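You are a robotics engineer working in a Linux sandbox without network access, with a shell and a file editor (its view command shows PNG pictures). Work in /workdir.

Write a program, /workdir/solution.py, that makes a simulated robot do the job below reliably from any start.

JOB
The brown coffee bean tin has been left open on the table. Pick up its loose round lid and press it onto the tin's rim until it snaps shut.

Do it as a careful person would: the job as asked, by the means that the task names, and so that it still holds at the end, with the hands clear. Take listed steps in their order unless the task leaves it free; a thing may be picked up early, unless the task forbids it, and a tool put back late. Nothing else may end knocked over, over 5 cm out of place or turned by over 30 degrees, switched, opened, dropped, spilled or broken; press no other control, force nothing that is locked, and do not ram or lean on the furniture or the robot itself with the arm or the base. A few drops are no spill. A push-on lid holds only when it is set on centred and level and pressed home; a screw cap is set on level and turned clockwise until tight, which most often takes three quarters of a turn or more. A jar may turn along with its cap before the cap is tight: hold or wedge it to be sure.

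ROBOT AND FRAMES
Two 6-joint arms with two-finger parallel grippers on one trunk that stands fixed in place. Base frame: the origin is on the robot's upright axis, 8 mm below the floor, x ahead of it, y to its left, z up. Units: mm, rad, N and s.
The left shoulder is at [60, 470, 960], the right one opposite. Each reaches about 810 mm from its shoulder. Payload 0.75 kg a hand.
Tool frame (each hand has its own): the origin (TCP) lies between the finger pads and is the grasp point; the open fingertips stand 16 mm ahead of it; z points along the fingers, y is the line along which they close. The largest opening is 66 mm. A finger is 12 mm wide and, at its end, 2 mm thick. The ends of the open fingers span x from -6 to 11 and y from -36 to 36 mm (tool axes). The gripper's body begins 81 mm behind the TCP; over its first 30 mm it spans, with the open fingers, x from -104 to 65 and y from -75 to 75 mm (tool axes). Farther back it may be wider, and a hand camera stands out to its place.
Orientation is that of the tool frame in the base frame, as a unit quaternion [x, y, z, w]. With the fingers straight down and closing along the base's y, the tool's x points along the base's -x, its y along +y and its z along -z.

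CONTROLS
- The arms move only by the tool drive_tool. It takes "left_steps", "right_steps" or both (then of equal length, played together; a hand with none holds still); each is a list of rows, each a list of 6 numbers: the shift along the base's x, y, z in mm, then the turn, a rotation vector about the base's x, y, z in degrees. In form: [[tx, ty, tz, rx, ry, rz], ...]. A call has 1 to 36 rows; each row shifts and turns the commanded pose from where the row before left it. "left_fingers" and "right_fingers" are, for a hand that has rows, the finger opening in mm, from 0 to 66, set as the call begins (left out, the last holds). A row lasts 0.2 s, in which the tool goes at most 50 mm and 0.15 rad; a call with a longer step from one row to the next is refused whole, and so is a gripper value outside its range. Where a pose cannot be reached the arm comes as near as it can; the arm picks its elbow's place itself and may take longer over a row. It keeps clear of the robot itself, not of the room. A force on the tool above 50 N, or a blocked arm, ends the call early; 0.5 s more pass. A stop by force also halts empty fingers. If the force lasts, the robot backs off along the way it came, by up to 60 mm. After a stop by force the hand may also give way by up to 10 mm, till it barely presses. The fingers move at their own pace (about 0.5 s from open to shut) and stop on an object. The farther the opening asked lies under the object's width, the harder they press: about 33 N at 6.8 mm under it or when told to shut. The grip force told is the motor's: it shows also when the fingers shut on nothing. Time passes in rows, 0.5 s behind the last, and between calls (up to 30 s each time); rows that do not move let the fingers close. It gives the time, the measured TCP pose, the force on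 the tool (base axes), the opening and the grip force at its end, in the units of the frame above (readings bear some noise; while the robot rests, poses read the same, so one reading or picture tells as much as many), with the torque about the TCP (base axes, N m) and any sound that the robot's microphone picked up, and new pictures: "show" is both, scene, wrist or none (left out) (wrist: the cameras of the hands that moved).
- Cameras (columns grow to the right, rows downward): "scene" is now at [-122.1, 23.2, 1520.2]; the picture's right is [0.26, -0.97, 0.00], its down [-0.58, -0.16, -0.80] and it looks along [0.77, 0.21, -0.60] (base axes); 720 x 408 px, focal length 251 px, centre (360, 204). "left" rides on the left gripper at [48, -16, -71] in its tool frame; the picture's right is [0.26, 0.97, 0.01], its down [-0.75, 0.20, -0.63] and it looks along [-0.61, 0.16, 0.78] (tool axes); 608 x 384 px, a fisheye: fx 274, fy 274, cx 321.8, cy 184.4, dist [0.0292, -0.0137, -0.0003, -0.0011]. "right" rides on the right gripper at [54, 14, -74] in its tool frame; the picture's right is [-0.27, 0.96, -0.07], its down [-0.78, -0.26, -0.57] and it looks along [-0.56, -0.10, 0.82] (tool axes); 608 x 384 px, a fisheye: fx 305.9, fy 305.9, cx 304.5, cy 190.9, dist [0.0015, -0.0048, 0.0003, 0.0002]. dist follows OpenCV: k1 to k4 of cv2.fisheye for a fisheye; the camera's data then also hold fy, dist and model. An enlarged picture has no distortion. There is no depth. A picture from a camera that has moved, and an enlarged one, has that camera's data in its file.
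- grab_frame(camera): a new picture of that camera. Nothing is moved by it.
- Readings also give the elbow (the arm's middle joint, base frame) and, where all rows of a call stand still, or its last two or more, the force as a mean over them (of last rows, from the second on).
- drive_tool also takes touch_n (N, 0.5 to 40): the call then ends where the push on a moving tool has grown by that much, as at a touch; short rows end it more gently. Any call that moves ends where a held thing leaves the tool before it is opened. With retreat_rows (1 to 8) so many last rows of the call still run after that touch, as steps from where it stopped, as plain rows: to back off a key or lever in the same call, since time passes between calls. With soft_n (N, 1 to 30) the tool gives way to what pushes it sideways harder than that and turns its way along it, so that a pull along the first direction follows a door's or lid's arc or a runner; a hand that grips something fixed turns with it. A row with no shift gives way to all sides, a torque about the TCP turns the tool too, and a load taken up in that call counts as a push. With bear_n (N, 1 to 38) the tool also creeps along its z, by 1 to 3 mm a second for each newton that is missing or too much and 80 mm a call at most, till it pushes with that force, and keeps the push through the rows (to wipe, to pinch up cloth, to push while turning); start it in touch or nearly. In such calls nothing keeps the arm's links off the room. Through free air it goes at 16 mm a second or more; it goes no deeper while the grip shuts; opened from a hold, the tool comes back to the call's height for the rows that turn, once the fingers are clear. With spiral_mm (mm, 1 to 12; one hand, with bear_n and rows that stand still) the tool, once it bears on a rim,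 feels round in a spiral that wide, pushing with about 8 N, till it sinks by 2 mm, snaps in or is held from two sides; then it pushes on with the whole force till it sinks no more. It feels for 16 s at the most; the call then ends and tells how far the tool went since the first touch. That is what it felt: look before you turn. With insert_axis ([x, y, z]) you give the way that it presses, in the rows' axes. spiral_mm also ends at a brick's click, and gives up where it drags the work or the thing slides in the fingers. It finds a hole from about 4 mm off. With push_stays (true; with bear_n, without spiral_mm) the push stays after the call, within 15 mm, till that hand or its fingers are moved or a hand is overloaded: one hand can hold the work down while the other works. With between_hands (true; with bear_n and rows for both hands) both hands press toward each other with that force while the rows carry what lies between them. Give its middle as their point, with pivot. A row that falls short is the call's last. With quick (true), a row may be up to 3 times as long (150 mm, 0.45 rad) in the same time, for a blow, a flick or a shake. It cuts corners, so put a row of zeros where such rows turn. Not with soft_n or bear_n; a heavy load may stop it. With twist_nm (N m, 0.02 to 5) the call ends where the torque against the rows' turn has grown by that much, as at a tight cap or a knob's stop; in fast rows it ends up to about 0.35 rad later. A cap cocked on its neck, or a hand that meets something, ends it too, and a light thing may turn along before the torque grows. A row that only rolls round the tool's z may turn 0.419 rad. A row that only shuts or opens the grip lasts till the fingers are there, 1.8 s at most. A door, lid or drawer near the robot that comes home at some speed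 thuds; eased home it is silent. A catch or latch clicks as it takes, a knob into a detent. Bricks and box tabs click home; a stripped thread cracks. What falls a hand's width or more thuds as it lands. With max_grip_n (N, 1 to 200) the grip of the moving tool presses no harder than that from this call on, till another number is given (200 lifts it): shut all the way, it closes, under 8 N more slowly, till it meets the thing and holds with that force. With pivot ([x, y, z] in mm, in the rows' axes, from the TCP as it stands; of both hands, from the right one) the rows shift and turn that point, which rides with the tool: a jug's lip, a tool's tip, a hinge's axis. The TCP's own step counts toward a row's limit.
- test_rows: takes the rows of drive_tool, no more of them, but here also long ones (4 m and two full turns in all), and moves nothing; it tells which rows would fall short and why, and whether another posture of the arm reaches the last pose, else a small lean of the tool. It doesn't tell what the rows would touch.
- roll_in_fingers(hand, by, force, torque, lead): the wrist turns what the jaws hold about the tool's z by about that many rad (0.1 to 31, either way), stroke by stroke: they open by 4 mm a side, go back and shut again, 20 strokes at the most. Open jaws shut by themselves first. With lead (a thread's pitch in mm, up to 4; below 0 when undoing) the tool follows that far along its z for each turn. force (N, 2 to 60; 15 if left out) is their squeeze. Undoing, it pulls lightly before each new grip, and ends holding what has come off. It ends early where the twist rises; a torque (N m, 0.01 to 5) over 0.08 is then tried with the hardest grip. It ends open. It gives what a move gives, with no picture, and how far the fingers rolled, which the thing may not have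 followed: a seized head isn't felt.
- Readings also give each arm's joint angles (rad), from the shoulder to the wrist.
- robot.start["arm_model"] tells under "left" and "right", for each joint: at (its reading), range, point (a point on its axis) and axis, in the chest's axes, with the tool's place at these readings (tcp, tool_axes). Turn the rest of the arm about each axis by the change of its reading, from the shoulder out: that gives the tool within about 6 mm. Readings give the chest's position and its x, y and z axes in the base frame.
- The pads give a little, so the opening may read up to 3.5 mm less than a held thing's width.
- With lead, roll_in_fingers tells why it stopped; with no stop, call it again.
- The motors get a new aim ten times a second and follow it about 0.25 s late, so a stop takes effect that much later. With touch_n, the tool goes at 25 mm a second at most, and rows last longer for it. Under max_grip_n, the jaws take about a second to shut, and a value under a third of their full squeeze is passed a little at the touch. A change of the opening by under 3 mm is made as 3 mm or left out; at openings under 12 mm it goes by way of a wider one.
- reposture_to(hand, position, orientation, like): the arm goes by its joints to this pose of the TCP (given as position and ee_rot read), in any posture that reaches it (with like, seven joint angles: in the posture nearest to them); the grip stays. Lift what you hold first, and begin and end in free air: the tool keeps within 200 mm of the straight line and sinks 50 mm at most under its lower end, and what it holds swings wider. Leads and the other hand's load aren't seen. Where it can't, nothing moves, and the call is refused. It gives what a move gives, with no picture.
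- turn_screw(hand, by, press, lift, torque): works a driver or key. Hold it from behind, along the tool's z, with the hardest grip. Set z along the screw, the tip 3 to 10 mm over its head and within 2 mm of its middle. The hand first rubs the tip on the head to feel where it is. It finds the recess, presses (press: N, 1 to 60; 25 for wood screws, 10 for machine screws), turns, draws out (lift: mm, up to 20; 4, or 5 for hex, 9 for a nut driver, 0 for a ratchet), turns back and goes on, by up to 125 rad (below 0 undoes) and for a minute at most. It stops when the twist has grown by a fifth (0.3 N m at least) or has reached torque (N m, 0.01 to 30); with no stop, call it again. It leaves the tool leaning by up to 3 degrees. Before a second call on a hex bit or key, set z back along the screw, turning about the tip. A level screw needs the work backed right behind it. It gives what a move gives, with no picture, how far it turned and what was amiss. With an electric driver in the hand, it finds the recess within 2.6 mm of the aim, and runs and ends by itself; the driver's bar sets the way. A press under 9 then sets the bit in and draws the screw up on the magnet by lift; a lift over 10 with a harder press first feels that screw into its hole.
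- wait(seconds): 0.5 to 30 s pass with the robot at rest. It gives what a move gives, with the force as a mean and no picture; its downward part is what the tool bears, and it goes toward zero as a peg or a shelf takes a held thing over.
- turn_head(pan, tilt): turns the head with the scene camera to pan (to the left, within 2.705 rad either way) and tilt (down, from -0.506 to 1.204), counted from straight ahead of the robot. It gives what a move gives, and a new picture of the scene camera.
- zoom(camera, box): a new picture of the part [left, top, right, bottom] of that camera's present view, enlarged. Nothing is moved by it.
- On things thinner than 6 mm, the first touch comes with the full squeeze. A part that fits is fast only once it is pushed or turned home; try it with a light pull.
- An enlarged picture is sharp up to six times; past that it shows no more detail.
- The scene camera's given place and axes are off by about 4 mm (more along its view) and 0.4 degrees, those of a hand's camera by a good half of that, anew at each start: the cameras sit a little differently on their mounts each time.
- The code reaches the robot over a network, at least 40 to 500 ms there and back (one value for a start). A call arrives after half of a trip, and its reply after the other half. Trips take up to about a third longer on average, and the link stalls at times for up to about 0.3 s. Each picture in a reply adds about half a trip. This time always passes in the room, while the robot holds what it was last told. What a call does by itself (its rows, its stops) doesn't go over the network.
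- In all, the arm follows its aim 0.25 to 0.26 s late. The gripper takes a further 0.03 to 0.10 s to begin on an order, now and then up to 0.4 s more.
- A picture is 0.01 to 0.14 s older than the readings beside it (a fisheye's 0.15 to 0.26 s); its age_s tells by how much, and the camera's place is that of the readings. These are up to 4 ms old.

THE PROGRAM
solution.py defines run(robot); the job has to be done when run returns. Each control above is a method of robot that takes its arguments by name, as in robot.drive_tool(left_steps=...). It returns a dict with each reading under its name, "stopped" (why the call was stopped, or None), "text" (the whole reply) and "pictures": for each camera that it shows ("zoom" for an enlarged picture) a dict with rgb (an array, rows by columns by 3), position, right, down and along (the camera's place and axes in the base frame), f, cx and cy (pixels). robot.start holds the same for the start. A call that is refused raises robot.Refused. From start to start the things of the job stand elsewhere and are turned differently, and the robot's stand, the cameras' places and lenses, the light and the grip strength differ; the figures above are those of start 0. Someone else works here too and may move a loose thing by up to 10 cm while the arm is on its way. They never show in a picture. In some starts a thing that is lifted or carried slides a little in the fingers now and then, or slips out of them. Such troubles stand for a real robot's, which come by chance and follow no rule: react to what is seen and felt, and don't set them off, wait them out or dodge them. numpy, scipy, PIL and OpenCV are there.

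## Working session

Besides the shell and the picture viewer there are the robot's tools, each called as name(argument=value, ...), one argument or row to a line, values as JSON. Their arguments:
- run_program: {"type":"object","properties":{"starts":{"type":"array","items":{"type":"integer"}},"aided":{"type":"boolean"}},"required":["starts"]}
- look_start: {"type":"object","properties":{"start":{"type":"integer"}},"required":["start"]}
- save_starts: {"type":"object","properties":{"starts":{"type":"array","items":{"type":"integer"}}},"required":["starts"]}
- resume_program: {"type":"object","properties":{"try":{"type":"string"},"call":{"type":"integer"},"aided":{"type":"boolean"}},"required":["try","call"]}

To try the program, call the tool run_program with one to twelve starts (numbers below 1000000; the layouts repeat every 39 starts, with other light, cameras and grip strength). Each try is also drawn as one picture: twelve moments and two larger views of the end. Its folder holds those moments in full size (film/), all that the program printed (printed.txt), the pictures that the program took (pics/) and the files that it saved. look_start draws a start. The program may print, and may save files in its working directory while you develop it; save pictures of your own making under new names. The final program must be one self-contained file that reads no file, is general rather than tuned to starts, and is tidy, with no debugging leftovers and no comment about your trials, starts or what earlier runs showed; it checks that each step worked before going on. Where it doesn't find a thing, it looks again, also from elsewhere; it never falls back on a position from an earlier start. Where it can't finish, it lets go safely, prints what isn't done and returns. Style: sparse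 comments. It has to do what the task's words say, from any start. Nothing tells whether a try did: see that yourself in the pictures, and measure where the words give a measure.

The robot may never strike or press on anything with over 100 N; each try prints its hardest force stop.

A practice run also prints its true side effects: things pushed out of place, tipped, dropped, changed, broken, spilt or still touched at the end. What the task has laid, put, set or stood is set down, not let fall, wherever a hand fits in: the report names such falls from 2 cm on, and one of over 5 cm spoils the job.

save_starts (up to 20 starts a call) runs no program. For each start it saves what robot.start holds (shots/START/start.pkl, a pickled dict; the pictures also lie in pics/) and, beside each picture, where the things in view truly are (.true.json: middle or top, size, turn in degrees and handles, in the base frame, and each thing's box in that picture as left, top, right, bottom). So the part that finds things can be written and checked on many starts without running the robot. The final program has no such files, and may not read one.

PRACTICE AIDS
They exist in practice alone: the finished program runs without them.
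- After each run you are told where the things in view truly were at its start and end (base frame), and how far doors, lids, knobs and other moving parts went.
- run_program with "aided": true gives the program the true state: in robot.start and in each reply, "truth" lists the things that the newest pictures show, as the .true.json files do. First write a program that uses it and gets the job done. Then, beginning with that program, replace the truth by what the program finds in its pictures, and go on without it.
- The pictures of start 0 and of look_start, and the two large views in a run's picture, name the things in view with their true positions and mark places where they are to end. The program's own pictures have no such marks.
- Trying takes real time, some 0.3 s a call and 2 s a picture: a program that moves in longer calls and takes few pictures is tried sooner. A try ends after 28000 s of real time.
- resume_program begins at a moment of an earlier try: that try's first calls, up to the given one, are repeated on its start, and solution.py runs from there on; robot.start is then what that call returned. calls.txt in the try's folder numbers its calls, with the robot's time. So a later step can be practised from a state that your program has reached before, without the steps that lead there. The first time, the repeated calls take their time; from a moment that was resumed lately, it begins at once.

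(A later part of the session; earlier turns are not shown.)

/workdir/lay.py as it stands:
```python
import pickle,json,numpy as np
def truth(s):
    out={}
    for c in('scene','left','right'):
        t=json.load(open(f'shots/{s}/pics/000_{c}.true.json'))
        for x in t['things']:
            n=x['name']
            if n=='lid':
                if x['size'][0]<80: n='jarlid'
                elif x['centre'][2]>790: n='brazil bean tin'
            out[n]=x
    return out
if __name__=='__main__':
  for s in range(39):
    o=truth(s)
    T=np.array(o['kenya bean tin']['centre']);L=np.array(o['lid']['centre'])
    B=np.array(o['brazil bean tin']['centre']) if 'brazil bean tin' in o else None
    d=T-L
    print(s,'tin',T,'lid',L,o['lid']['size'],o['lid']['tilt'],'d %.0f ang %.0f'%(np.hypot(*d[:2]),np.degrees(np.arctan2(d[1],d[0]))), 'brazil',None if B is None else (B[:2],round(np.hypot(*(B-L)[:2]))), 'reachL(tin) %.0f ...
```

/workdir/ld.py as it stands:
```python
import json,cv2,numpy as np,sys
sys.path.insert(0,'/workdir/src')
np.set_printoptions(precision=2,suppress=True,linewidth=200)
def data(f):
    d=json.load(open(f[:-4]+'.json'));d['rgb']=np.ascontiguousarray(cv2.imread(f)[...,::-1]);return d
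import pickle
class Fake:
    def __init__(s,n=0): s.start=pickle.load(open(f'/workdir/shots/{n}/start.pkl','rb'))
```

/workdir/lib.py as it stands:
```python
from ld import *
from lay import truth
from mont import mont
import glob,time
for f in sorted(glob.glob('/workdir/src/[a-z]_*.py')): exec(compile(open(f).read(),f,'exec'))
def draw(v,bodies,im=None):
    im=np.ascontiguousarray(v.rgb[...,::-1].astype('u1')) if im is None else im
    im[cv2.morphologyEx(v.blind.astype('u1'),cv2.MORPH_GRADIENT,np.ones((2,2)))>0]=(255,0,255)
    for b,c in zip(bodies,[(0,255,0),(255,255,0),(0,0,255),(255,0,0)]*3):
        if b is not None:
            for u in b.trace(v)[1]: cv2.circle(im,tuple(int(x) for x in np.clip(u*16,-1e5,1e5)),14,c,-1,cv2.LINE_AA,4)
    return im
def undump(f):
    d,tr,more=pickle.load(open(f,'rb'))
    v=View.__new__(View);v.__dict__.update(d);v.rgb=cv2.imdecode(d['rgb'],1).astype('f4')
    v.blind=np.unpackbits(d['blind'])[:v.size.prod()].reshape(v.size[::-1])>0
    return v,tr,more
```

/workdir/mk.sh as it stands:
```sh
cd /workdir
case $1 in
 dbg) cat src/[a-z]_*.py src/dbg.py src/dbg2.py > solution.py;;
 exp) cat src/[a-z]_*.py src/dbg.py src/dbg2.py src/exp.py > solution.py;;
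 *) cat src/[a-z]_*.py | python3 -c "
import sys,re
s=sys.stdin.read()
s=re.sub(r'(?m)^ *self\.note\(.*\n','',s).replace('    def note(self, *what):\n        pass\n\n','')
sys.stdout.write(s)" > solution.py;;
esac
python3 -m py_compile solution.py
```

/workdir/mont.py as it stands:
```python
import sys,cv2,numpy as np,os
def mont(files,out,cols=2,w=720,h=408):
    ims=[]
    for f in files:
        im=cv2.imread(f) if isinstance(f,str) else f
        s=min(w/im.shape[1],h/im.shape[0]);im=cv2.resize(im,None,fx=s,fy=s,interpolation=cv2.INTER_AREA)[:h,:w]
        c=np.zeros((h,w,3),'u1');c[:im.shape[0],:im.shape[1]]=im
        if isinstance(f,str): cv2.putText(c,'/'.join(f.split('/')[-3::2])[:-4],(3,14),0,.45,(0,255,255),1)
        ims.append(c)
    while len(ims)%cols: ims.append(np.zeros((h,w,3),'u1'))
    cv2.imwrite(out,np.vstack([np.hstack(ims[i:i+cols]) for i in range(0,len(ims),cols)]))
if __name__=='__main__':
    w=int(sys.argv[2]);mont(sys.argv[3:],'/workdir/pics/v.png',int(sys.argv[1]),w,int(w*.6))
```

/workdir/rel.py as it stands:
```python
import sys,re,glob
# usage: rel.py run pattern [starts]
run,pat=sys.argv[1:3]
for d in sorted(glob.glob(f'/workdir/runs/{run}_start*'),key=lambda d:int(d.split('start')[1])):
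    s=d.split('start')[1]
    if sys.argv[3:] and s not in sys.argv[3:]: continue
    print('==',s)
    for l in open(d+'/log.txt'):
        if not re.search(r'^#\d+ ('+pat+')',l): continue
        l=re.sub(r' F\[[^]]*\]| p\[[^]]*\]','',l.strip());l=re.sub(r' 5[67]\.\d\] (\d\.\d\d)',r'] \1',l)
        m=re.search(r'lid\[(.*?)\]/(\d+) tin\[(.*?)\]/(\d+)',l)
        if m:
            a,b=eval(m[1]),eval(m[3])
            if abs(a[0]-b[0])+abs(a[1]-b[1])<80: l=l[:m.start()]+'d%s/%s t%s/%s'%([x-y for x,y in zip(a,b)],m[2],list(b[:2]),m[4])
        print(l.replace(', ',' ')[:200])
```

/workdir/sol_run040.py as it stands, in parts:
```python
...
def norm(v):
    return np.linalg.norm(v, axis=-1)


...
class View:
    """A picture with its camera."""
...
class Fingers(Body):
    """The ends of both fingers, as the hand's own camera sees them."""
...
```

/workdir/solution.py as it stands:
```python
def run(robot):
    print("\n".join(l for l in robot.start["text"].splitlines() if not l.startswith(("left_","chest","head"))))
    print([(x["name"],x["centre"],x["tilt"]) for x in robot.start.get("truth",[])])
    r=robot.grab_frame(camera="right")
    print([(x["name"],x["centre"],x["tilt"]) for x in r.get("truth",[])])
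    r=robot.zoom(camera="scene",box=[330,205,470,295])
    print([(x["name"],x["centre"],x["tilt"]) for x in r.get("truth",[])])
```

resume_program(
  try="043_start3040",
  call=35,
  aided=true,
)

```text
start 3040: the program crashed; ended at 69 s after 0 calls; force stops 1, the hardest at 74 N; side effects: kenya tin/cap is still touched; picture: runs/046_start3040/film.png
truly, at the start (base frame, mm): kenya bean tin middle [509.0, -73.0, 775.0], turned 29.0 degrees; lid middle [416.0, 222.0, 831.0], turned 11.0 degrees; brazil bean tin middle [416.0, 222.0, 775.0], turned 11.0 degrees; lid middle [425.0, 14.0, 723.0], turned 18.0 degrees
truly, at the end (base frame, mm): kenya bean tin middle [509.0, -73.0, 775.0], turned 29.0 degrees; lid middle [398.0, -22.0, 724.0], turned 19.0 degrees; brazil bean tin middle [416.0, 222.0, 775.0], turned 11.0 degrees; lid middle [416.0, 222.0, 831.0], turned 11.0 degrees; cutlery tub middle [762.0, 126.0, 756.0], turned -90.0 degrees; menu sheet middle [549.0, 541.0, 718.0], its own corners [[382.0, 471.0, 718.0], [560.0, 360.0, 718.0], [717.0, 612.0, 718.0], [539.0, 723.0, 718.0]], 100% lying open
time_s: 68.6
right_position: [385.5, -67.4, 723.0]
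right_ee_rot: [0.224, 0.772, 0.575, 0.153]
right_force: [-3.8, -7.8, 2.9]
right_ft_torque: [-0.01, -0.04, 0.15]
right_grip_width: 13.9
right_grip_force: 32.9
right_joint angles: [0.812, 0.981, 0.0, 2.004, -0.229, -1.122, 1.63]
right_elbow: [254.2, -265.2, 1077.0]
right joints allow a turn about the tool's z of: [1.396, -4.538]
stops so far: 1, the hardest at 74 N
stopped in row 8 (right hand): the force on the tool passed its limit at 74 N (the readings are from after the stop); the commanded pose is now the measured one
Traceback (most recent call last):
  File "solution.py", line 3, in run
    print([(x["name"],x["centre"],x["tilt"]) for x in robot.start.get("truth",[])])
                                  ~^^^^^^^^
KeyError: 'tilt'
```

```bash
cd /workdir && cat > probe.py <<'E'
def run(robot):
    robot.grab_frame(camera="right")
    robot.zoom(camera="right",box=[230,90,410,230])
    r=robot.zoom(camera="scene",box=[330,215,450,285])
    print([(x["name"],x["centre"],x.get("tilt")) for x in r.get("truth",[])])
E
cp probe.py solution.py
```

```text
(no output)
```

resume_program(
  try="043_start3040",
  call=32,
  aided=true,
)

```text
start 3040: the program ran to its end; ended at 64 s after 3 calls; force stops 0; side effects: none; picture: runs/047_start3040/film.png
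truly, at the start (base frame, mm): kenya bean tin middle [509.0, -73.0, 775.0], turned 29.0 degrees; lid middle [416.0, 222.0, 831.0], turned 11.0 degrees; brazil bean tin middle [416.0, 222.0, 775.0], turned 11.0 degrees; lid middle [425.0, 14.0, 723.0], turned 18.0 degrees
truly, at the end (base frame, mm): kenya bean tin middle [509.0, -73.0, 775.0], turned 29.0 degrees; lid middle [398.0, -22.0, 723.0], turned 18.0 degrees; brazil bean tin middle [416.0, 222.0, 775.0], turned 11.0 degrees; lid middle [416.0, 222.0, 831.0], turned 11.0 degrees; cutlery tub middle [762.0, 126.0, 756.0], turned -90.0 degrees; menu sheet middle [549.0, 541.0, 718.0], its own corners [[382.0, 471.0, 718.0], [560.0, 360.0, 718.0], [717.0, 612.0, 718.0], [539.0, 723.0, 718.0]], 100% lying open
[('kenya bean tin', [509.0, -73.0, 775.0], 0), ('lid', [398.0, -22.0, 723.0], 0), ('brazil bean tin', [416.0, 222.0, 775.0], 0), ('lid', [416.0, 222.0, 831.0], 0), ('cutlery tub', [762.0, 126.0, 756.0], 0), ('menu sheet', [549.0, 541.0, 718.0], None)]
```

resume_program(
  try="043_start3040",
  call=35,
  aided=true,
)

```text
start 3040: the program ran to its end; ended at 69 s after 3 calls; force stops 1, the hardest at 74 N; side effects: kenya tin/cap is still touched; picture: runs/048_start3040/film.png
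truly, at the start (base frame, mm): kenya bean tin middle [509.0, -73.0, 775.0], turned 29.0 degrees; lid middle [416.0, 222.0, 831.0], turned 11.0 degrees; brazil bean tin middle [416.0, 222.0, 775.0], turned 11.0 degrees; lid middle [425.0, 14.0, 723.0], turned 18.0 degrees
truly, at the end (base frame, mm): kenya bean tin middle [509.0, -73.0, 775.0], turned 29.0 degrees; lid middle [398.0, -22.0, 724.0], turned 19.0 degrees; brazil bean tin middle [416.0, 222.0, 775.0], turned 11.0 degrees; lid middle [416.0, 222.0, 831.0], turned 11.0 degrees; cutlery tub middle [762.0, 126.0, 756.0], turned -90.0 degrees; menu sheet middle [549.0, 541.0, 718.0], its own corners [[382.0, 471.0, 718.0], [560.0, 360.0, 718.0], [717.0, 612.0, 718.0], [539.0, 723.0, 718.0]], 100% lying open
[('kenya bean tin', [509.0, -73.0, 775.0], 0), ('lid', [398.0, -22.0, 724.0], 0), ('brazil bean tin', [416.0, 222.0, 775.0], 0), ('lid', [416.0, 222.0, 831.0], 0), ('cutlery tub', [762.0, 126.0, 756.0], 0), ('menu sheet', [549.0, 541.0, 718.0], None)]
```

```bash
cd /workdir && cp sol_run040.py solution.py; python3 mont.py 3 520 $(ls runs/047_start3040/pics/*.png | tail -3) $(ls runs/048_start3040/pics/*.png | tail -3)
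```

```text
(no output)
```

View /workdir/pics/v.png

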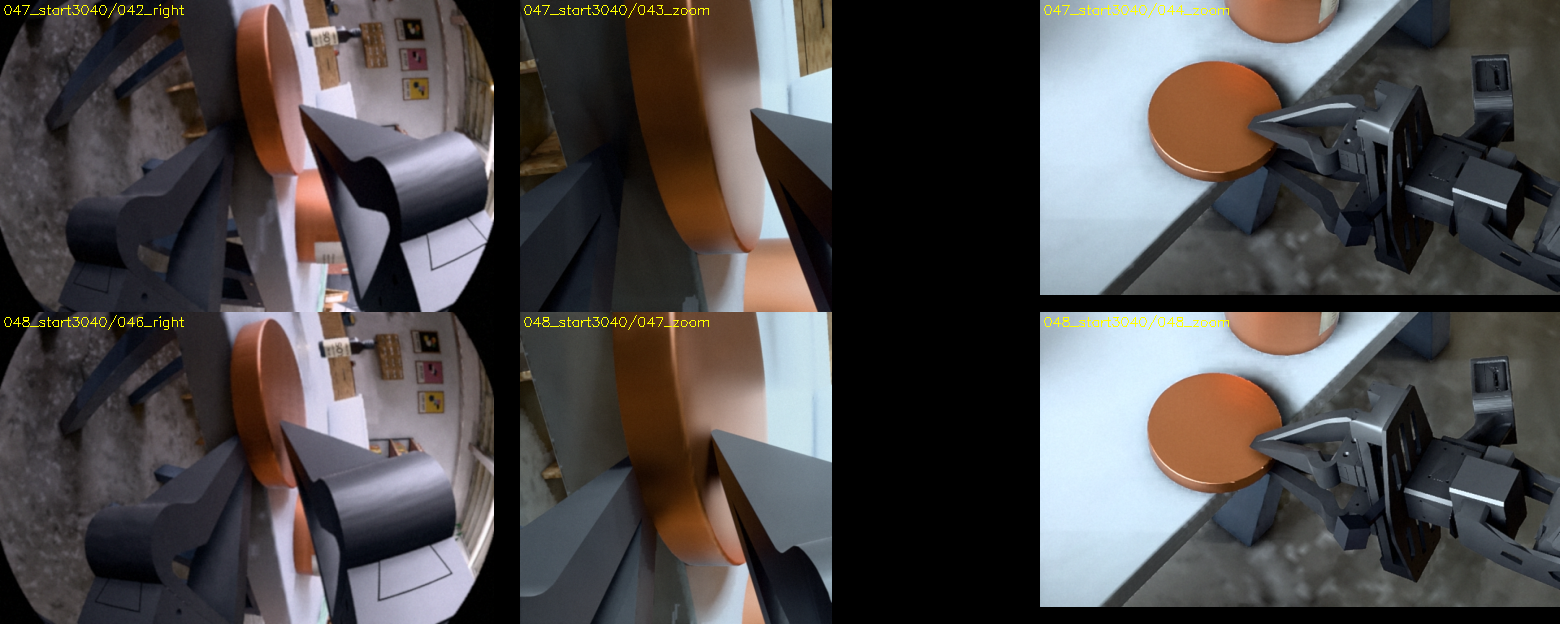

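```bash
cd /workdir && sh mk.sh dbg
```

```text
(no output)
```

run_program(
  starts=[3040,3009,3015,3018,3026,3029,3030],
  aided=true,
)

```text
start 3040: the program ran to its end; ended at 440 s after 191 calls; force stops 0; side effects: kenya tin/cap is still touched; picture: runs/049_start3040/film.png
truly, at the start (base frame, mm): kenya bean tin middle [509.0, -73.0, 775.0], turned 29.0 degrees; lid middle [416.0, 222.0, 831.0], turned 11.0 degrees; brazil bean tin middle [416.0, 222.0, 775.0], turned 11.0 degrees; lid middle [425.0, 14.0, 723.0], turned 18.0 degrees
truly, at the end (base frame, mm): kenya bean tin middle [519.0, -99.0, 775.0], turned 44.0 degrees; lid middle [305.0, -514.0, 1078.0], turned -48.0 degrees; lid middle [416.0, 222.0, 831.0], turned 11.0 degrees; brazil bean tin middle [416.0, 222.0, 775.0], turned 11.0 degrees; menu sheet middle [549.0, 541.0, 718.0], its own corners [[382.0, 471.0, 718.0], [560.0, 360.0, 718.0], [717.0, 612.0, 718.0], [539.0, 723.0, 718.0]], 100% lying open
Not done: the tin is not shut; the lid is not in sight.

start 3009: the program ran to its end; ended at 210 s after 107 calls; force stops 0; side effects: none; picture: runs/049_start3009/film.png
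truly, at the start (base frame, mm): kenya bean tin middle [567.0, -196.0, 780.0], turned -19.0 degrees; lid middle [444.0, 11.0, 728.0], turned -104.0 degrees; lid middle [628.0, 220.0, 835.0], turned -124.0 degrees; table wiping cloth middle [563.0, -499.0, 723.0], its own corners [[435.0, -405.0, 723.0], [467.0, -621.0, 723.0], [685.0, -590.0, 723.0], [653.0, -374.0, 723.0]], 100% lying open; brazil bean tin middle [628.0, 220.0, 780.0], turned -124.0 degrees
truly, at the end (base frame, mm): kenya bean tin middle [573.0, -196.0, 780.0], turned -20.0 degrees; table wiping cloth middle [563.0, -499.0, 723.0], its own corners [[435.0, -405.0, 723.0], [467.0, -621.0, 723.0], [685.0, -590.0, 723.0], [653.0, -374.0, 723.0]], 100% lying open
The lid has snapped shut on the tin.

start 3015: the program ran to its end; ended at 308 s after 124 calls; force stops 0; side effects: none; picture: runs/049_start3015/film.png
truly, at the start (base frame, mm): kenya bean tin middle [474.0, 45.0, 770.0], turned -125.0 degrees; table wiping cloth middle [307.0, -272.0, 713.0], its own corners [[292.0, -114.0, 713.0], [152.0, -281.0, 713.0], [320.0, -423.0, 713.0], [460.0, -256.0, 713.0]], 100% lying open; lid middle [596.0, 135.0, 718.0], turned -133.0 degrees
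truly, at the end (base frame, mm): kenya bean tin middle [481.0, 39.0, 770.0], turned -125.0 degrees; table wiping cloth middle [307.0, -272.0, 713.0], its own corners [[292.0, -114.0, 713.0], [152.0, -281.0, 713.0], [320.0, -423.0, 713.0], [460.0, -256.0, 713.0]], 100% lying open; lid middle [634.0, -464.0, 796.0], turned -121.0 degrees
The lid has snapped shut on the tin.

start 3018: the program ran to its end; ended at 218 s after 95 calls; force stops 0; side effects: none; picture: runs/049_start3018/film.png
truly, at the start (base frame, mm): kenya bean tin middle [455.0, 48.0, 780.0], turned 138.0 degrees; lid middle [557.0, 87.0, 728.0], turned -167.0 degrees; lid middle [760.0, 155.0, 835.0], turned -92.0 degrees; table wiping cloth middle [252.0, -316.0, 722.0], its own corners [[239.0, -157.0, 723.0], [96.0, -322.0, 723.0], [262.0, -467.0, 723.0], [405.0, -302.0, 723.0]], 100% lying open; brazil bean tin middle [760.0, 155.0, 780.0], turned -92.0 degrees
truly, at the end (base frame, mm): kenya bean tin middle [462.0, 41.0, 780.0], turned 137.0 degrees; lid middle [557.0, -489.0, 806.0], turned -105.0 degrees; table wiping cloth middle [252.0, -316.0, 722.0], its own corners [[239.0, -157.0, 723.0], [96.0, -322.0, 723.0], [262.0, -467.0, 723.0], [405.0, -302.0, 723.0]], 100% lying open; onion jar middle [557.0, -489.0, 766.0], turned -105.0 degrees; spray bottle trigger middle [700.0, -593.0, 947.0], turned to -0.0 degrees (shut 0.0, open 20.0)
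truly, parts that move: spray bottle trigger turns from 0 (shut) to 20 (open) degrees: -0 at the start, -0 to -0 on the way, -0 at the end
The lid has snapped shut on the tin.

start 3026: the program ran to its end; ended at 176 s after 78 calls; force stops 0; side effects: none; picture: runs/049_start3026/film.png
truly, at the start (base frame, mm): kenya bean tin middle [568.0, -130.0, 774.0], turned 9.0 degrees; lid middle [485.0, -25.0, 722.0], turned -102.0 degrees; lid middle [642.0, 271.0, 830.0], turned -144.0 degrees; brazil bean tin middle [642.0, 271.0, 774.0], turned -144.0 degrees
truly, at the end (base frame, mm): kenya bean tin middle [575.0, -126.0, 774.0], turned 10.0 degrees
The lid has snapped shut on the tin.

start 3029: the program ran to its end; ended at 142 s after 75 calls; force stops 0; side effects: none; picture: runs/049_start3029/film.png
truly, at the start (base frame, mm): kenya bean tin middle [606.0, -142.0, 777.0], turned -158.0 degrees; lid middle [545.0, 31.0, 725.0], turned -121.0 degrees; lid middle [665.0, 149.0, 832.0], turned -40.0 degrees; brazil bean tin middle [665.0, 149.0, 777.0], turned -40.0 degrees
truly, at the end (base frame, mm): kenya bean tin middle [614.0, -138.0, 777.0], turned -159.0 degrees
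The lid has snapped shut on the tin.

start 3030: the program ran to its end; ended at 177 s after 78 calls; force stops 0; side effects: none; picture: runs/049_start3030/film.png
truly, at the start (base frame, mm): kenya bean tin middle [589.0, -182.0, 787.0], turned -79.0 degrees; lid middle [499.0, 144.0, 735.0], turned -98.0 degrees; lid middle [644.0, 254.0, 843.0], turned -55.0 degrees; brazil bean tin middle [644.0, 254.0, 787.0], turned -55.0 degrees
truly, at the end (base frame, mm): kenya bean tin middle [591.0, -183.0, 787.0], turned -76.0 degrees
The lid has snapped shut on the tin.
```

```bash
cd /workdir && head -22 runs/049_start3040/log.txt | tail -13 | cut -c1-210; python3 rel.py 049 'SETBACK|pressed|straighten|droop|shove|lifted|after|open|pushed' 3009 3015 3018 3026 3029 3030 | cut -c1-150
```

```text
#25 survey 0.00 [511.8 -79.8 826.7] 0.95 [400.7 -31.2 720.8] 24.84 [420.1 216.9 829.7] || lid[396, -24, 723]/0 tin[509, -73, 775]/0
#28 confirm [-0.1 0.2 -0.0] 0.96 1.00 || lid[396, -24, 723]/0 tin[509, -73, 775]/0
#29 sight r p[359.8 -107.1 764.1] err[-0.9 -2.9 -2.3] F[-3 -2 10] w32.0 | lid 14 [14.1 11.0 1.3] [0.8 0.7 57.3] 0.96 0.91 || lid[396, -24, 723]/0 tin[509, -73, 775]/0
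#31 sight r p[368.1 -92.4 739.0] err[-1.2 -2.4 -1.5] F[-5 -7 10] w32.0 | lid 3 [0.2 -1.3 -0.4] [0.8 0.8 57.3] 0.93 0.93 || lid[396, -24, 723]/0 tin[509, -73, 775]/0
#31 near r p[365.7 -94.9 739.4] err[-1.2 -2.4 -1.5] F[-5 -7 10] w32.0 | 12.00 12.00 [1.3 2.1 -0.0] [-0.4 0.8 2.2 -1.4 -3.6 -1.2] || lid[396, -24, 723]/0 tin[509, -73, 775]/0
#33 around r p[376.2 -77.7 714.6] err[-0.9 -1.5 -1.8] F[ -7 -10  13] w31.7 |  || lid[396, -24, 723]/0 tin[509, -73, 775]/0
#36 lifted r p[392.2 -52.7 763.3] err[1.4 -0.3 1.1] F[ -3  -4 -10] w9.9 |  || lid[413, 1, 763]/13 tin[509, -73, 775]/0
#38 confirm [-0.0 0.1 0.0] 0.89 0.71 || lid[493, -81, 913]/7 tin[509, -73, 775]/0
#38 droop r p[461.1 -124.1 907.1] err[0.8 0.2 0.5] F[2 3 7] w9.6 |  || lid[493, -81, 913]/7 tin[509, -73, 775]/0
#42 SETBACK the lid hung askew in the fingers || lid[397, -25, 723]/0 tin[509, -73, 775]/0
#45 on tin [-12.7 6.2 6.8] [-2.4 7.8 56.7] 0.56 1.00 0.81 || lid[397, -25, 723]/0 tin[509, -73, 775]/0
#45 survey 0.00 [511.7 -79.8 826.7] 0.95 [400.8 -31.5 720.9] 24.70 [418.1 214.7 829.7] || lid[397, -25, 723]/0 tin[509, -73, 775]/0
#48 confirm [-0.1 0.3 -0.0] 0.95 1.00 || lid[397, -25, 723]/0 tin[509, -73, 775]/0
== 3009
#20 after l err[-0.9 2.1 -0.6] w0.0 | 19.47 || lid[394 10 728]/0 tin[567 -196 780]/0
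#35 lifted r err[-1.1 0.0 1.4] w0.0 |  || lid[406 16 728]/0 tin[567 -196 780]/0
#35 SETBACK the fingers missed the lid || lid[406 16 728]/0 tin[567 -196 780]/0
#51 after l err[-0.9 0.7 -0.3] w0.0 | 19.42 || lid[395 13 728]/0 tin[567 -196 780]/0
#66 lifted r err[1.2 1.5 0.5] w10.8 |  || lid[422 28 771]/23 tin[567 -196 780]/0
#78 open r err[-0.3 0.0 1.0] w39.8 |  || d[-10 4 61]/11 t[570 -195]/0
#84 pushed r err[0.6 1.5 1.6] w0.0 | 3 [-9.8 4.0 0.0] || d[0 0 56]/0 t[572 -196]/0
#101 pressed r err[-0.6 0.0 0.2] w0.0 | 22 [-0.6 0.0 1.8] || d[0 0 55]/0 t[572 -196]/0
== 3015
#25 SETBACK the lid is not where it was || lid[590 141 718]/0 tin[474 45 770]/0
#34 shove l err[-2.6 -0.2 0.2] w0.0 |  || lid[590 141 718]/0 tin[474 45 770]/0
#38 after l err[-1.7 -1.4 -1.2] w0.0 | 52.83 || lid[608 183 718]/0 tin[474 45 770]/0
#48 shove l err[-1.2 0.3 0.9] w0.0 |  || lid[608 183 718]/0 tin[474 45 770]/0
#52 after l err[-1.4 -3.0 -0.3] w0.0 | 33.35 || lid[632 230 718]/0 tin[474 45 770]/0
#62 shove l err[-0.6 1.7 -0.8] w0.0 |  || lid[632 230 718]/0 tin[474 45 770]/0
#66 after l err[-4.6 0.7 -6.0] w0.0 | 21.20 || lid[657 271 718]/0 tin[474 45 770]/0
#81 lifted l err[-0.5 -1.8 2.3] w11.1 |  || lid[684 257 754]/13 tin[474 45 770]/0
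#92 open l err[0.2 -0.2 -0.3] w40.0 |  || d[-5 4 60]/9 t[475 44]/0
#98 pushed l err[0.0 -0.4 -1.1] w0.0 | 3 [-9.4 4.5 0.0] || d[0 0 57]/1 t[479 41]/0
#118 pressed l err[1.8 -0.7 0.0] w0.0 | 26 [1.8 -0.7 2.3] || d[0 0 55]/0 t[481 39]/0
== 3018
#20 after l err[0.5 1.0 0.7] w0.0 | 30.81 || lid[534 140 728]/0 tin[455 48 780]/0
#37 after l err[-0.6 0.8 1.7] w0.0 | 20.03 || lid[529 147 728]/0 tin[455 48 780]/0
#52 lifted l err[0.9 -1.4 2.4] w10.8 |  || lid[547 126 762]/9 tin[455 48 780]/0
#63 open l err[-0.0 0.5 0.2] w39.8 |  || d[-6 6 61]/10 t[457 45]/0
#69 pushed l err[0.1 -0.7 1.2] w0.0 | 3 [-10.0 7.5 0.0] || d[0 0 58]/3 t[461 42]/0
#89 pressed l err[-0.5 -0.4 -1.1] w0.0 | 30 [-0.5 -0.4 3.2] || d[0 0 55]/0 t[462 41]/0
== 3026
#20 after r err[-0.6 0.4 -0.3] w0.0 | 20.50 || lid[427 -22 722]/0 tin[568 -130 774]/0
#35 lifted r err[-0.2 0.1 1.5] w11.3 |  || lid[455 -5 771]/18 tin[568 -130 774]/0
#46 open r err[-0.3 0.2 -0.2] w40.3 |  || d[-6 -1 62]/10 t[569 -130]/0
#52 pushed r err[-0.4 0.9 0.1] w0.0 | 3 [-7.3 -2.8 0.0] || d[0 0 57]/0 t[573 -128]/0
#72 pressed r err[-1.0 -1.5 -1.1] w0.0 | 26 [-1.0 -1.5 2.9] || d[0 0 56]/0 t[574 -127]/0
== 3029
#19 after l err[0.1 -0.1 1.2] w0.0 | 15.72 || lid[480 24 725]/0 tin[606 -142 777]/0
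#34 lifted r err[-0.4 0.5 -0.3] w11.2 |  || lid[501 40 760]/12 tin[606 -142 777]/0
#45 open r err[-0.3 -0.4 0.1] w40.1 |  || d[-9 -3 61]/11 t[608 -141]/0
#51 pushed r err[0.3 0.1 -0.1] w0.0 | 3 [-8.8 -5.2 0.0] || d[0 1 57]/0 t[611 -140]/0
#69 pressed r err[-0.1 -0.2 -0.1] w0.0 | 18 [-0.1 -0.2 -2.5] || d[0 0 55]/0 t[613 -138]/0
== 3030
#20 after l err[-1.2 0.1 -1.0] w0.0 | 25.22 || lid[450 93 735]/0 tin[589 -182 787]/0
#35 lifted r err[1.0 0.6 1.2] w11.1 |  || lid[477 111 778]/16 tin[589 -182 787]/0
#46 open r err[1.7 0.4 -0.6] w40.0 |  || d[-7 5 62]/11 t[591 -183]/0
#52 pushed r err[-1.4 2.1 1.9] w0.0 | 3 [-7.2 6.5 0.0] || d[1 0 57]/0 t[591 -183]/0
#72 pressed r err[0.6 -0.2 0.1] w0.0 | 26 [0.6 -0.2 1.9] || d[0 0 56]/0 t[591 -183]/0
```

```bash
cd /workdir && python3 rel.py 049 'SETBACK|pressed|straighten|droop|shove|lifted|open|pushed|head|aim|near|in |over' 3040 | head -26 | cut -c1-200; cat > t12.py <<'E'
from lib import *
import re
rows=[]
for d in sorted(glob.glob('runs/04[0-3]_start*')):
    out=[]
    for n in('left','right'):
        v=View(data(f'{d}/pics/000_{n}.png'))
        out.append(v)
    rows.append(d)
print(json.load(open(d+'/pics/000_right.json')))
E
python3 t12.py
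```

```text
== 3040
#31 near r err[-1.2 -2.4 -1.5] w32.0 | 12.00 12.00 [1.3 2.1 -0.0] [-0.4 0.8 2.2 -1.4 -3.6 -1.2] || lid[396 -24 723]/0 tin[509 -73 775]/0
#36 lifted r err[1.4 -0.3 1.1] w9.9 |  || lid[413 1 763]/13 tin[509 -73 775]/0
#38 droop r err[0.8 0.2 0.5] w9.6 |  || d[-16 -8 138]/7 t[509 -73]/0
#42 SETBACK the lid hung askew in the fingers || lid[397 -25 723]/0 tin[509 -73 775]/0
#51 near r err[1.2 -1.2 1.1] w32.3 | 12.00 12.00 [1.4 2.4 -0.3] [-0.4 0.8 2.2 -1.4 -3.6 -1.2] || lid[397 -25 723]/0 tin[509 -73 775]/0
#56 lifted r err[1.2 1.7 2.3] w10.2 |  || lid[412 1 766]/11 tin[509 -73 775]/0
#58 SETBACK things have been moved || d[-52 1 101]/89 t[519 -99]/0
#62 SETBACK the lid slipped out of the fingers || d[-53 -1 141]/91 t[519 -99]/0
#83 SETBACK the lid is not in sight || lid[306 -514 1078]/178 tin[519 -99 775]/0
#101 SETBACK the lid is not in sight || lid[307 -515 1078]/178 tin[519 -99 775]/0
#119 SETBACK the lid is not in sight || lid[305 -515 1079]/178 tin[519 -99 775]/0
#137 SETBACK the lid is not in sight || lid[306 -514 1079]/178 tin[519 -99 775]/0
#155 SETBACK the lid is not in sight || lid[304 -515 1078]/178 tin[519 -99 775]/0
#173 SETBACK the lid is not in sight || lid[305 -514 1077]/178 tin[519 -99 775]/0
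#191 SETBACK the lid is not in sight || lid[305 -514 1078]/178 tin[519 -99 775]/0
{'position': [313.3, -200.3, 1110.5], 'right': [0.3248, 0.9454, -0.0268], 'down': [0.7464, -0.2387, 0.6213], 'along': [0.5809, -0.2218, -0.7832], 'f': 306.9, 'cx': 297.2, 'cy': 189.4, 'fy': 306.9, 'dist': [-0.0004, -0.0072, -0.0026, -0.0006], 'model': 'fisheye', 'age_s': 0.199}
```

save_starts(
  starts=[3040,3009,3026,3029],
)

```text
shots/3040: start.pkl, pics/000_scene.true.json, pics/000_right.true.json, pics/000_left.true.json
shots/3009: start.pkl, pics/000_scene.true.json, pics/000_right.true.json, pics/000_left.true.json
shots/3026: start.pkl, pics/000_scene.true.json, pics/000_right.true.json, pics/000_left.true.json
shots/3029: start.pkl, pics/000_scene.true.json, pics/000_right.true.json, pics/000_left.true.json
```

```bash
cd /workdir && R=runs/049_start3040; python3 mont.py 2 760 $R/fit000.jpg $R/fit031.jpg runs/049_start3009/fit000.jpg runs/049_start3009/fit030.jpg
```

```text
(no output)
```

View /workdir/pics/v.png

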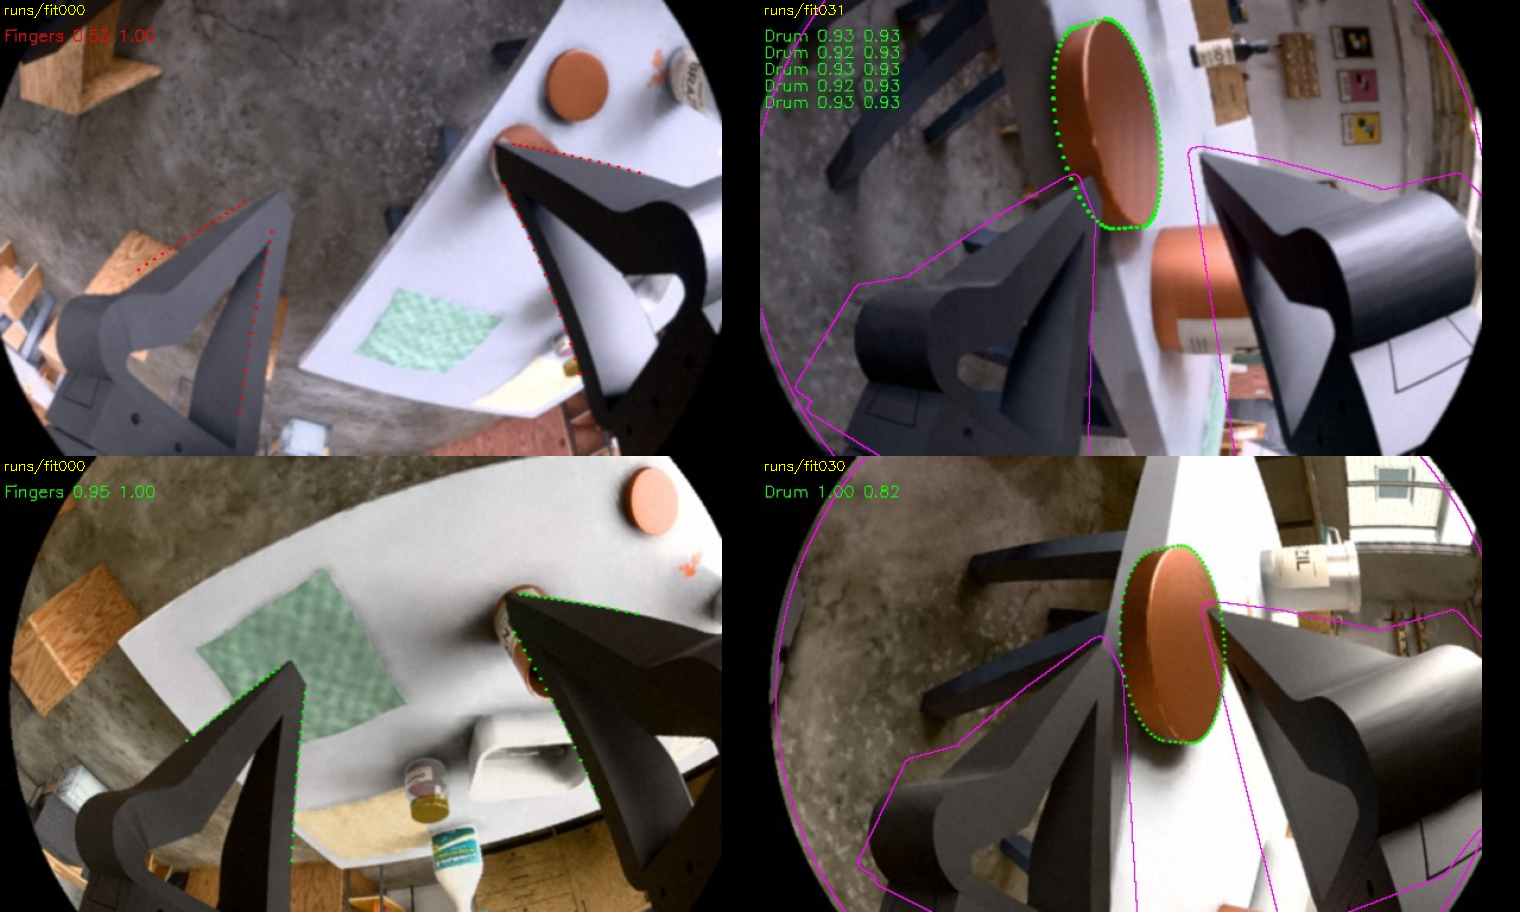

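save_starts(
  starts=[3003,3004,3005,3006,3007,3008,3010,3011,3012,3013,3014,3015,3016,3017,3018,3019,3020,3021,3022,3023],
)

```text
shots/3003: start.pkl, pics/000_scene.true.json, pics/000_right.true.json, pics/000_left.true.json
shots/3004: start.pkl, pics/000_scene.true.json, pics/000_right.true.json, pics/000_left.true.json
shots/3005: start.pkl, pics/000_scene.true.json, pics/000_right.true.json, pics/000_left.true.json
shots/3006: start.pkl, pics/000_scene.true.json, pics/000_right.true.json, pics/000_left.true.json
shots/3007: start.pkl, pics/000_scene.true.json, pics/000_right.true.json, pics/000_left.true.json
shots/3008: start.pkl, pics/000_scene.true.json, pics/000_right.true.json, pics/000_left.true.json
shots/3010: start.pkl, pics/000_scene.true.json, pics/000_right.true.json, pics/000_left.true.json
shots/3011: start.pkl, pics/000_scene.true.json, pics/000_right.true.json, pics/000_left.true.json
shots/3012: start.pkl, pics/000_scene.true.json, pics/000_right.true.json, pics/000_left.true.json
shots/3013: start.pkl, pics/000_scene.true.json, pics/000_right.true.json, pics/000_left.true.json
shots/3014: start.pkl, pics/000_scene.true.json, pics/000_right.true.json, pics/000_left.true.json
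shots/3015: start.pkl, pics/000_scene.true.json, pics/000_right.true.json, pics/000_left.true.json
shots/3016: start.pkl, pics/000_scene.true.json, pics/000_right.true.json, pics/000_left.true.json
shots/3017: start.pkl, pics/000_scene.true.json, pics/000_right.true.json, pics/000_left.true.json
shots/3018: start.pkl, pics/000_scene.true.json, pics/000_right.true.json, pics/000_left.true.json
shots/3019: start.pkl, pics/000_scene.true.json, pics/000_right.true.json, pics/000_left.true.json
shots/3020: start.pkl, pics/000_scene.true.json, pics/000_right.true.json, pics/000_left.true.json
shots/3021: start.pkl, pics/000_scene.true.json, pics/000_right.true.json, pics/000_left.true.json
shots/3022: start.pkl, pics/000_scene.true.json, pics/000_right.true.json, pics/000_left.true.json
shots/3023: start.pkl, pics/000_scene.true.json, pics/000_right.true.json, pics/000_left.true.json
```

```bash
cd /workdir && cat > t12.py <<'E'
from lib import *
import os
rows=[]
for n in sorted(map(int,os.listdir('shots'))):
    s=Fake(n).start
    for name in('left','right'):
        v=View(s['pictures'][name]);p=np.array(s[name+'_position']);R=Rotation.from_quat(s[name+'_ee_rot']).as_matrix()
        f=fit(v,Fingers(p,R,s[name+'_grip_width']),2.5)
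        rows.append([n,name=='right',f.support,*((f.p-p)@R)])
rows=np.array(rows)
for lo,hi in((0,.5),(.5,.65),(.65,.8),(.8,.9),(.9,1.01)):
    r=rows[(rows[:,2]>=lo)&(rows[:,2]<hi)]
    print(lo,hi,len(r),r[:,3:].mean(0),r[:,3:].std(0),np.abs(r[:,3:]).max(0) if len(r) else '')
print(rows[(rows[:,2]<.7)|(norm(rows[:,3:])>6)])
E
python3 t12.py; grep -E '^#(5[6-9]|6[0-9]) ' runs/049_start3040/log.txt | cut -c1-170|head -8; for d in 041_start3026 042_start3029; do echo $d; ls runs/$d/pics | grep png | sed 's/.png//' | tr '\n' ' '; echo; done
```

```text
0 0.5 0 [nan nan nan] [nan nan nan] 
0.5 0.65 3 [ 3.41 -1.95 -6.29] [2.18 0.99 3.01] [5.22 2.78 9.96]
0.65 0.8 9 [ 0.35 -0.61 -1.54] [2.01 1.03 3.29] [5.59 2.5  8.27]
0.8 0.9 23 [ 0.   -0.3   0.01] [2.33 1.46 2.75] [5.15 2.72 5.34]
0.9 1.01 111 [ 0.05 -0.22 -0.1 ] [1.88 1.39 2.23] [5.34 4.52 5.68]
[[   7.      1.      0.89   -4.24   -2.31    5.11]
 [  12.      0.      0.61    0.34   -2.51   -2.59]
 [  12.      1.      0.56    4.66   -0.56   -9.96]
 [  15.      0.      0.89    5.15   -0.01   -5.34]
 [  19.      0.      0.97    2.96   -2.71   -4.69]
 [  34.      0.      0.8     5.59    0.46   -2.44]
 [  39.      1.      0.94    4.85    0.7    -3.89]
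 [3015.      0.      0.67    0.27    0.2    -4.23]
 [3029.      0.      0.7     0.9    -2.5    -8.27]
 [3040.      1.      0.53    5.22   -2.78   -6.31]
 [5002.      0.      0.98   -5.34   -1.      2.84]]
#56 lifted r p[391.1 -52.9 764.9] err[1.2 1.7 2.3] F[-3 -4 -9] w10.2 |  || lid[412, 1, 766]/11 tin[509, -73, 775]/0
#58 confirm [10.5 -26.2 0.0] 1.00 0.48 || lid[467, -98, 877]/89 tin[519, -99, 776]/0
#58 SETBACK things have been moved || lid[467, -98, 877]/89 tin[519, -99, 776]/0
#62 survey 0.00 [522.2 -106.3 826.7] 0.98 None None [418.1 214.7 829.7] || lid[466, -100, 916]/91 tin[519, -99, 775]/0
#62 SETBACK the lid slipped out of the fingers || lid[466, -100, 916]/91 tin[519, -99, 775]/0
#66 on tin [-12.6 6.6 6.7] [-2.2 7.9 56.7] 0.54 1.00 0.83 || lid[310, -514, 1077]/178 tin[519, -99, 775]/0
#66 survey 0.00 [522.2 -106.2 826.7] 0.99 None None [420.1 216.9 829.7] || lid[310, -514, 1077]/178 tin[519, -99, 775]/0
#69 on tin [-12.6 7.1 6.6] [-2.3 7.9 56.7] 0.56 1.00 0.83 || lid[310, -514, 1077]/178 tin[519, -99, 775]/0
041_start3026
000_left 000_right 000_scene 006_scene 007_zoom 008_zoom 009_zoom 013_right 015_right 026_right 029_zoom 030_zoom 031_zoom 032_zoom 036_zoom 037_right 039_right 049_zoom 050_zoom 051_zoom 055_zoom 056_right 058_right 068_zoom 069_zoom 070_zoom 073_left 075_left 085_left 088_zoom 089_zoom 090_zoom 091_zoom 094_zoom 095_right 097_right 105_zoom 106_right 109_right 111_zoom 121_zoom 123_zoom 130_zoom 131_zoom 132_zoom 135_zoom 136_right 138_right 146_zoom 147_right 149_right 151_zoom 160_zoom 165_zoom 168_zoom 169_zoom 171_right 173_right 190_zoom 191_zoom 
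042_start3029
000_left 000_right 000_scene 006_scene 007_zoom 008_zoom 009_zoom 013_left 015_left 024_left 027_zoom 028_zoom 029_zoom 030_zoom 033_zoom 034_right 036_right 045_zoom 046_right 049_right 051_zoom 055_zoom 056_zoom 058_zoom 059_right 062_right 064_zoom 076_zoom 077_zoom 080_zoom 081_right 083_right 086_zoom 095_zoom 100_zoom 104_zoom 105_zoom 108_right 110_right 125_zoom 126_zoom /workdir/t12.py:13: RuntimeWarning: Mean of empty slice.
  print(lo,hi,len(r),r[:,3:].mean(0),r[:,3:].std(0),np.abs(r[:,3:]).max(0) if len(r) else '')
numpy/_core/_methods.py:136: RuntimeWarning: invalid value encountered in divide
  ret = um.true_divide(
numpy/_core/_methods.py:222: RuntimeWarning: Degrees of freedom <= 0 for slice
  ret = _var(a, axis=axis, dtype=dtype, out=out, ddof=ddof,
numpy/_core/_methods.py:180: RuntimeWarning: invalid value encountered in divide
  arrmean = um.true_divide(arrmean, div, out=arrmean,
numpy/_core/_methods.py:211: RuntimeWarning: invalid value encountered in divide
  ret = um.true_divide(
```

View /workdir/runs/041_start3026/film.png

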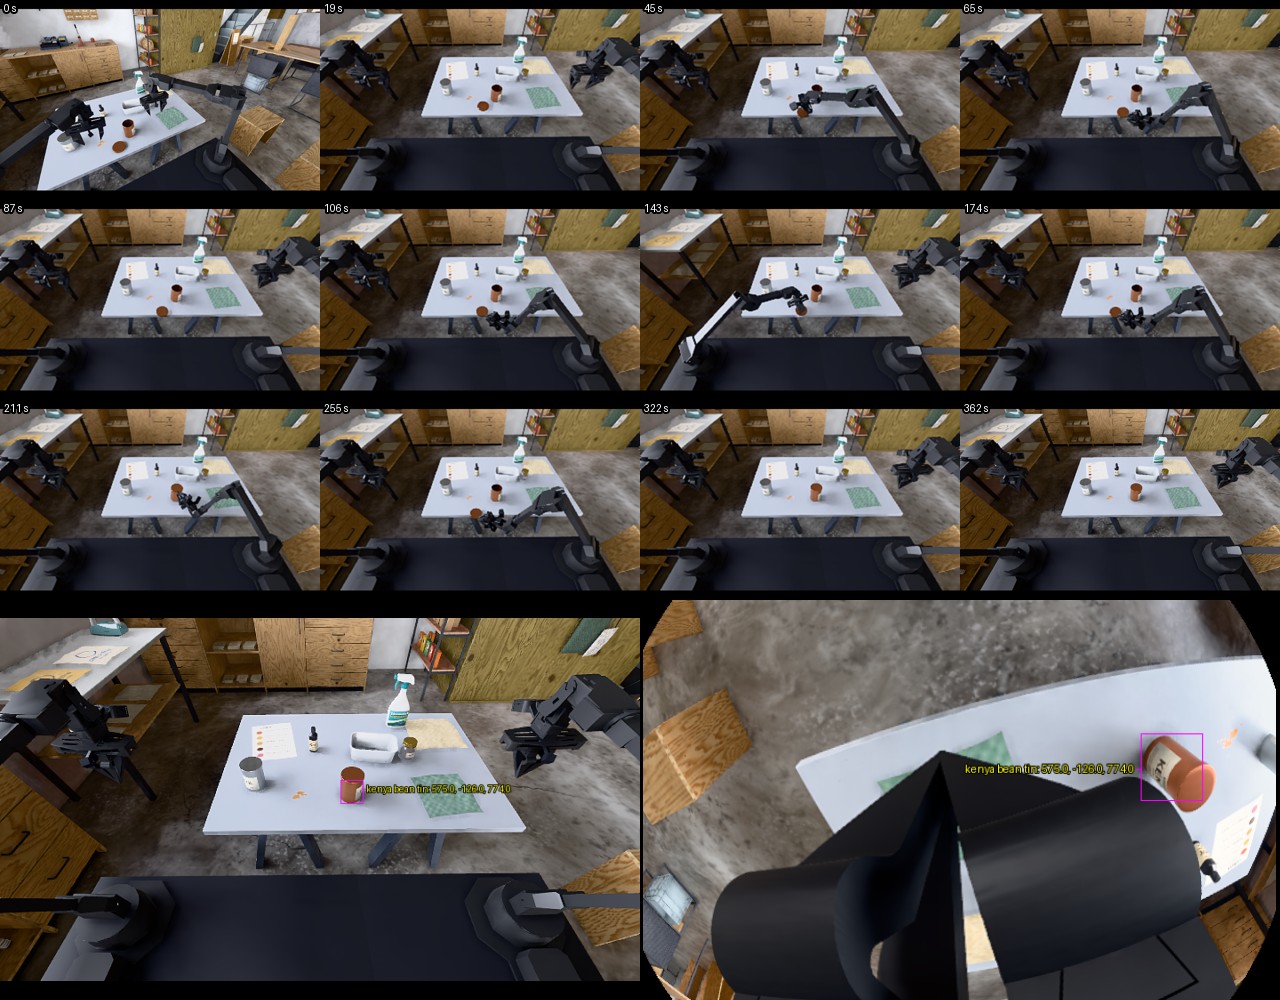

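```bash
cd /workdir && sed -n 27,56p runs/041_start3026/calls.txt | tr '\n' ';'; cat > probe.py <<'E'
def run(robot):
    print("\n".join(l for l in robot.start["text"].splitlines() if not l.startswith(("left_","chest","head","right_j","right j","right_e","right_ft"))))
    r=robot.zoom(camera="right",box=[200,70,440,260])
    print([(x["name"],x["centre"],x.get("tilt")) for x in r.get("truth",[]) if x["name"]=="lid"])
    r=robot.zoom(camera="scene",box=[330,210,420,265])
E
cp probe.py solution.py
```

```text
27 65.2 s zoom;28 65.9 s grab_frame;29 68.3 s drive_tool;30 68.7 s grab_frame;31 71.2 s drive_tool;32 73.5 s drive_tool;33 76.2 s drive_tool;34 77.9 s drive_tool;35 80.6 s drive_tool;36 86.9 s drive_tool;37 87.3 s zoom;38 87.9 s zoom;39 92.1 s zoom;40 99.0 s drive_tool;41 99.4 s zoom;42 100.1 s grab_frame;43 102.6 s drive_tool;44 103.0 s grab_frame;45 105.6 s drive_tool;46 107.7 s drive_tool;47 110.4 s drive_tool;48 112.5 s drive_tool;49 115.2 s drive_tool;50 121.5 s drive_tool;51 121.9 s zoom;52 122.5 s zoom;53 126.6 s zoom;54 134.4 s drive_tool;55 134.8 s grab_frame;56 137.5 s drive_tool;
```

resume_program(
  try="041_start3026",
  call=34,
  aided=true,
)

```text
start 3026: the program ran to its end; ended at 79 s after 2 calls; force stops 0; side effects: the hand isn't clear of kenya tin/cap; picture: runs/052_start3026/film.png
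truly, at the start (base frame, mm): kenya bean tin middle [568.0, -130.0, 774.0], turned 9.0 degrees; lid middle [485.0, -25.0, 722.0], turned -102.0 degrees; lid middle [642.0, 271.0, 830.0], turned -144.0 degrees; brazil bean tin middle [642.0, 271.0, 774.0], turned -144.0 degrees
truly, at the end (base frame, mm): kenya bean tin middle [568.0, -130.0, 774.0], turned 9.0 degrees; lid middle [435.0, -17.0, 722.0], turned -104.0 degrees; brazil bean tin middle [642.0, 271.0, 774.0], turned -144.0 degrees; lid middle [642.0, 271.0, 830.0], turned -144.0 degrees
time_s: 77.9
right_position: [397.1, -52.7, 751.5]
right_force: [5.9, 7.1, -12.4]
right_mean force: [5.07, 6.79, -12.26]
right_grip_width: 0.0
right_grip_force: 25.6
[('lid', [435.0, -17.0, 722.0], 0), ('lid', [642.0, 271.0, 830.0], 0)]
```

resume_program(
  try="041_start3026",
  call=48,
  aided=true,
)

```text
start 3026: the program ran to its end; ended at 114 s after 2 calls; force stops 0; side effects: none; picture: runs/053_start3026/film.png
truly, at the start (base frame, mm): kenya bean tin middle [568.0, -130.0, 774.0], turned 9.0 degrees; lid middle [485.0, -25.0, 722.0], turned -102.0 degrees; lid middle [642.0, 271.0, 830.0], turned -144.0 degrees; brazil bean tin middle [642.0, 271.0, 774.0], turned -144.0 degrees
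truly, at the end (base frame, mm): kenya bean tin middle [568.0, -130.0, 774.0], turned 9.0 degrees; lid middle [445.0, -11.0, 722.0], turned -105.0 degrees; brazil bean tin middle [642.0, 271.0, 774.0], turned -144.0 degrees; lid middle [642.0, 271.0, 830.0], turned -144.0 degrees
time_s: 112.5
right_position: [405.7, -43.6, 753.0]
right_force: [4.7, 8.0, -14.9]
right_mean force: [4.26, 7.71, -14.43]
right_grip_width: 0.0
right_grip_force: 25.6
[('lid', [445.0, -11.0, 722.0], 0), ('lid', [642.0, 271.0, 830.0], 0)]
```

resume_program(
  try="049_start3009",
  call=34,
  aided=true,
)

```text
start 3009: the program ran to its end; ended at 67 s after 2 calls; force stops 0; side effects: the hand isn't clear of kenya tin/cap; picture: runs/054_start3009/film.png
truly, at the start (base frame, mm): kenya bean tin middle [567.0, -196.0, 780.0], turned -19.0 degrees; lid middle [444.0, 11.0, 728.0], turned -104.0 degrees; lid middle [628.0, 220.0, 835.0], turned -124.0 degrees; table wiping cloth middle [563.0, -499.0, 723.0], its own corners [[435.0, -405.0, 723.0], [467.0, -621.0, 723.0], [685.0, -590.0, 723.0], [653.0, -374.0, 723.0]], 100% lying open; brazil bean tin middle [628.0, 220.0, 780.0], turned -124.0 degrees
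truly, at the end (base frame, mm): kenya bean tin middle [567.0, -196.0, 780.0], turned -19.0 degrees; lid middle [406.0, 16.0, 728.0], turned -106.0 degrees; brazil bean tin middle [628.0, 220.0, 780.0], turned -124.0 degrees; lid middle [628.0, 220.0, 835.0], turned -124.0 degrees
time_s: 66.4
right_position: [363.6, -12.3, 754.4]
right_force: [5.3, 8.1, -12.6]
right_mean force: [4.98, 8.43, -12.73]
right_grip_width: 0.0
right_grip_force: 25.8
[('lid', [406.0, 16.0, 728.0], 0), ('lid', [628.0, 220.0, 835.0], 0)]
```

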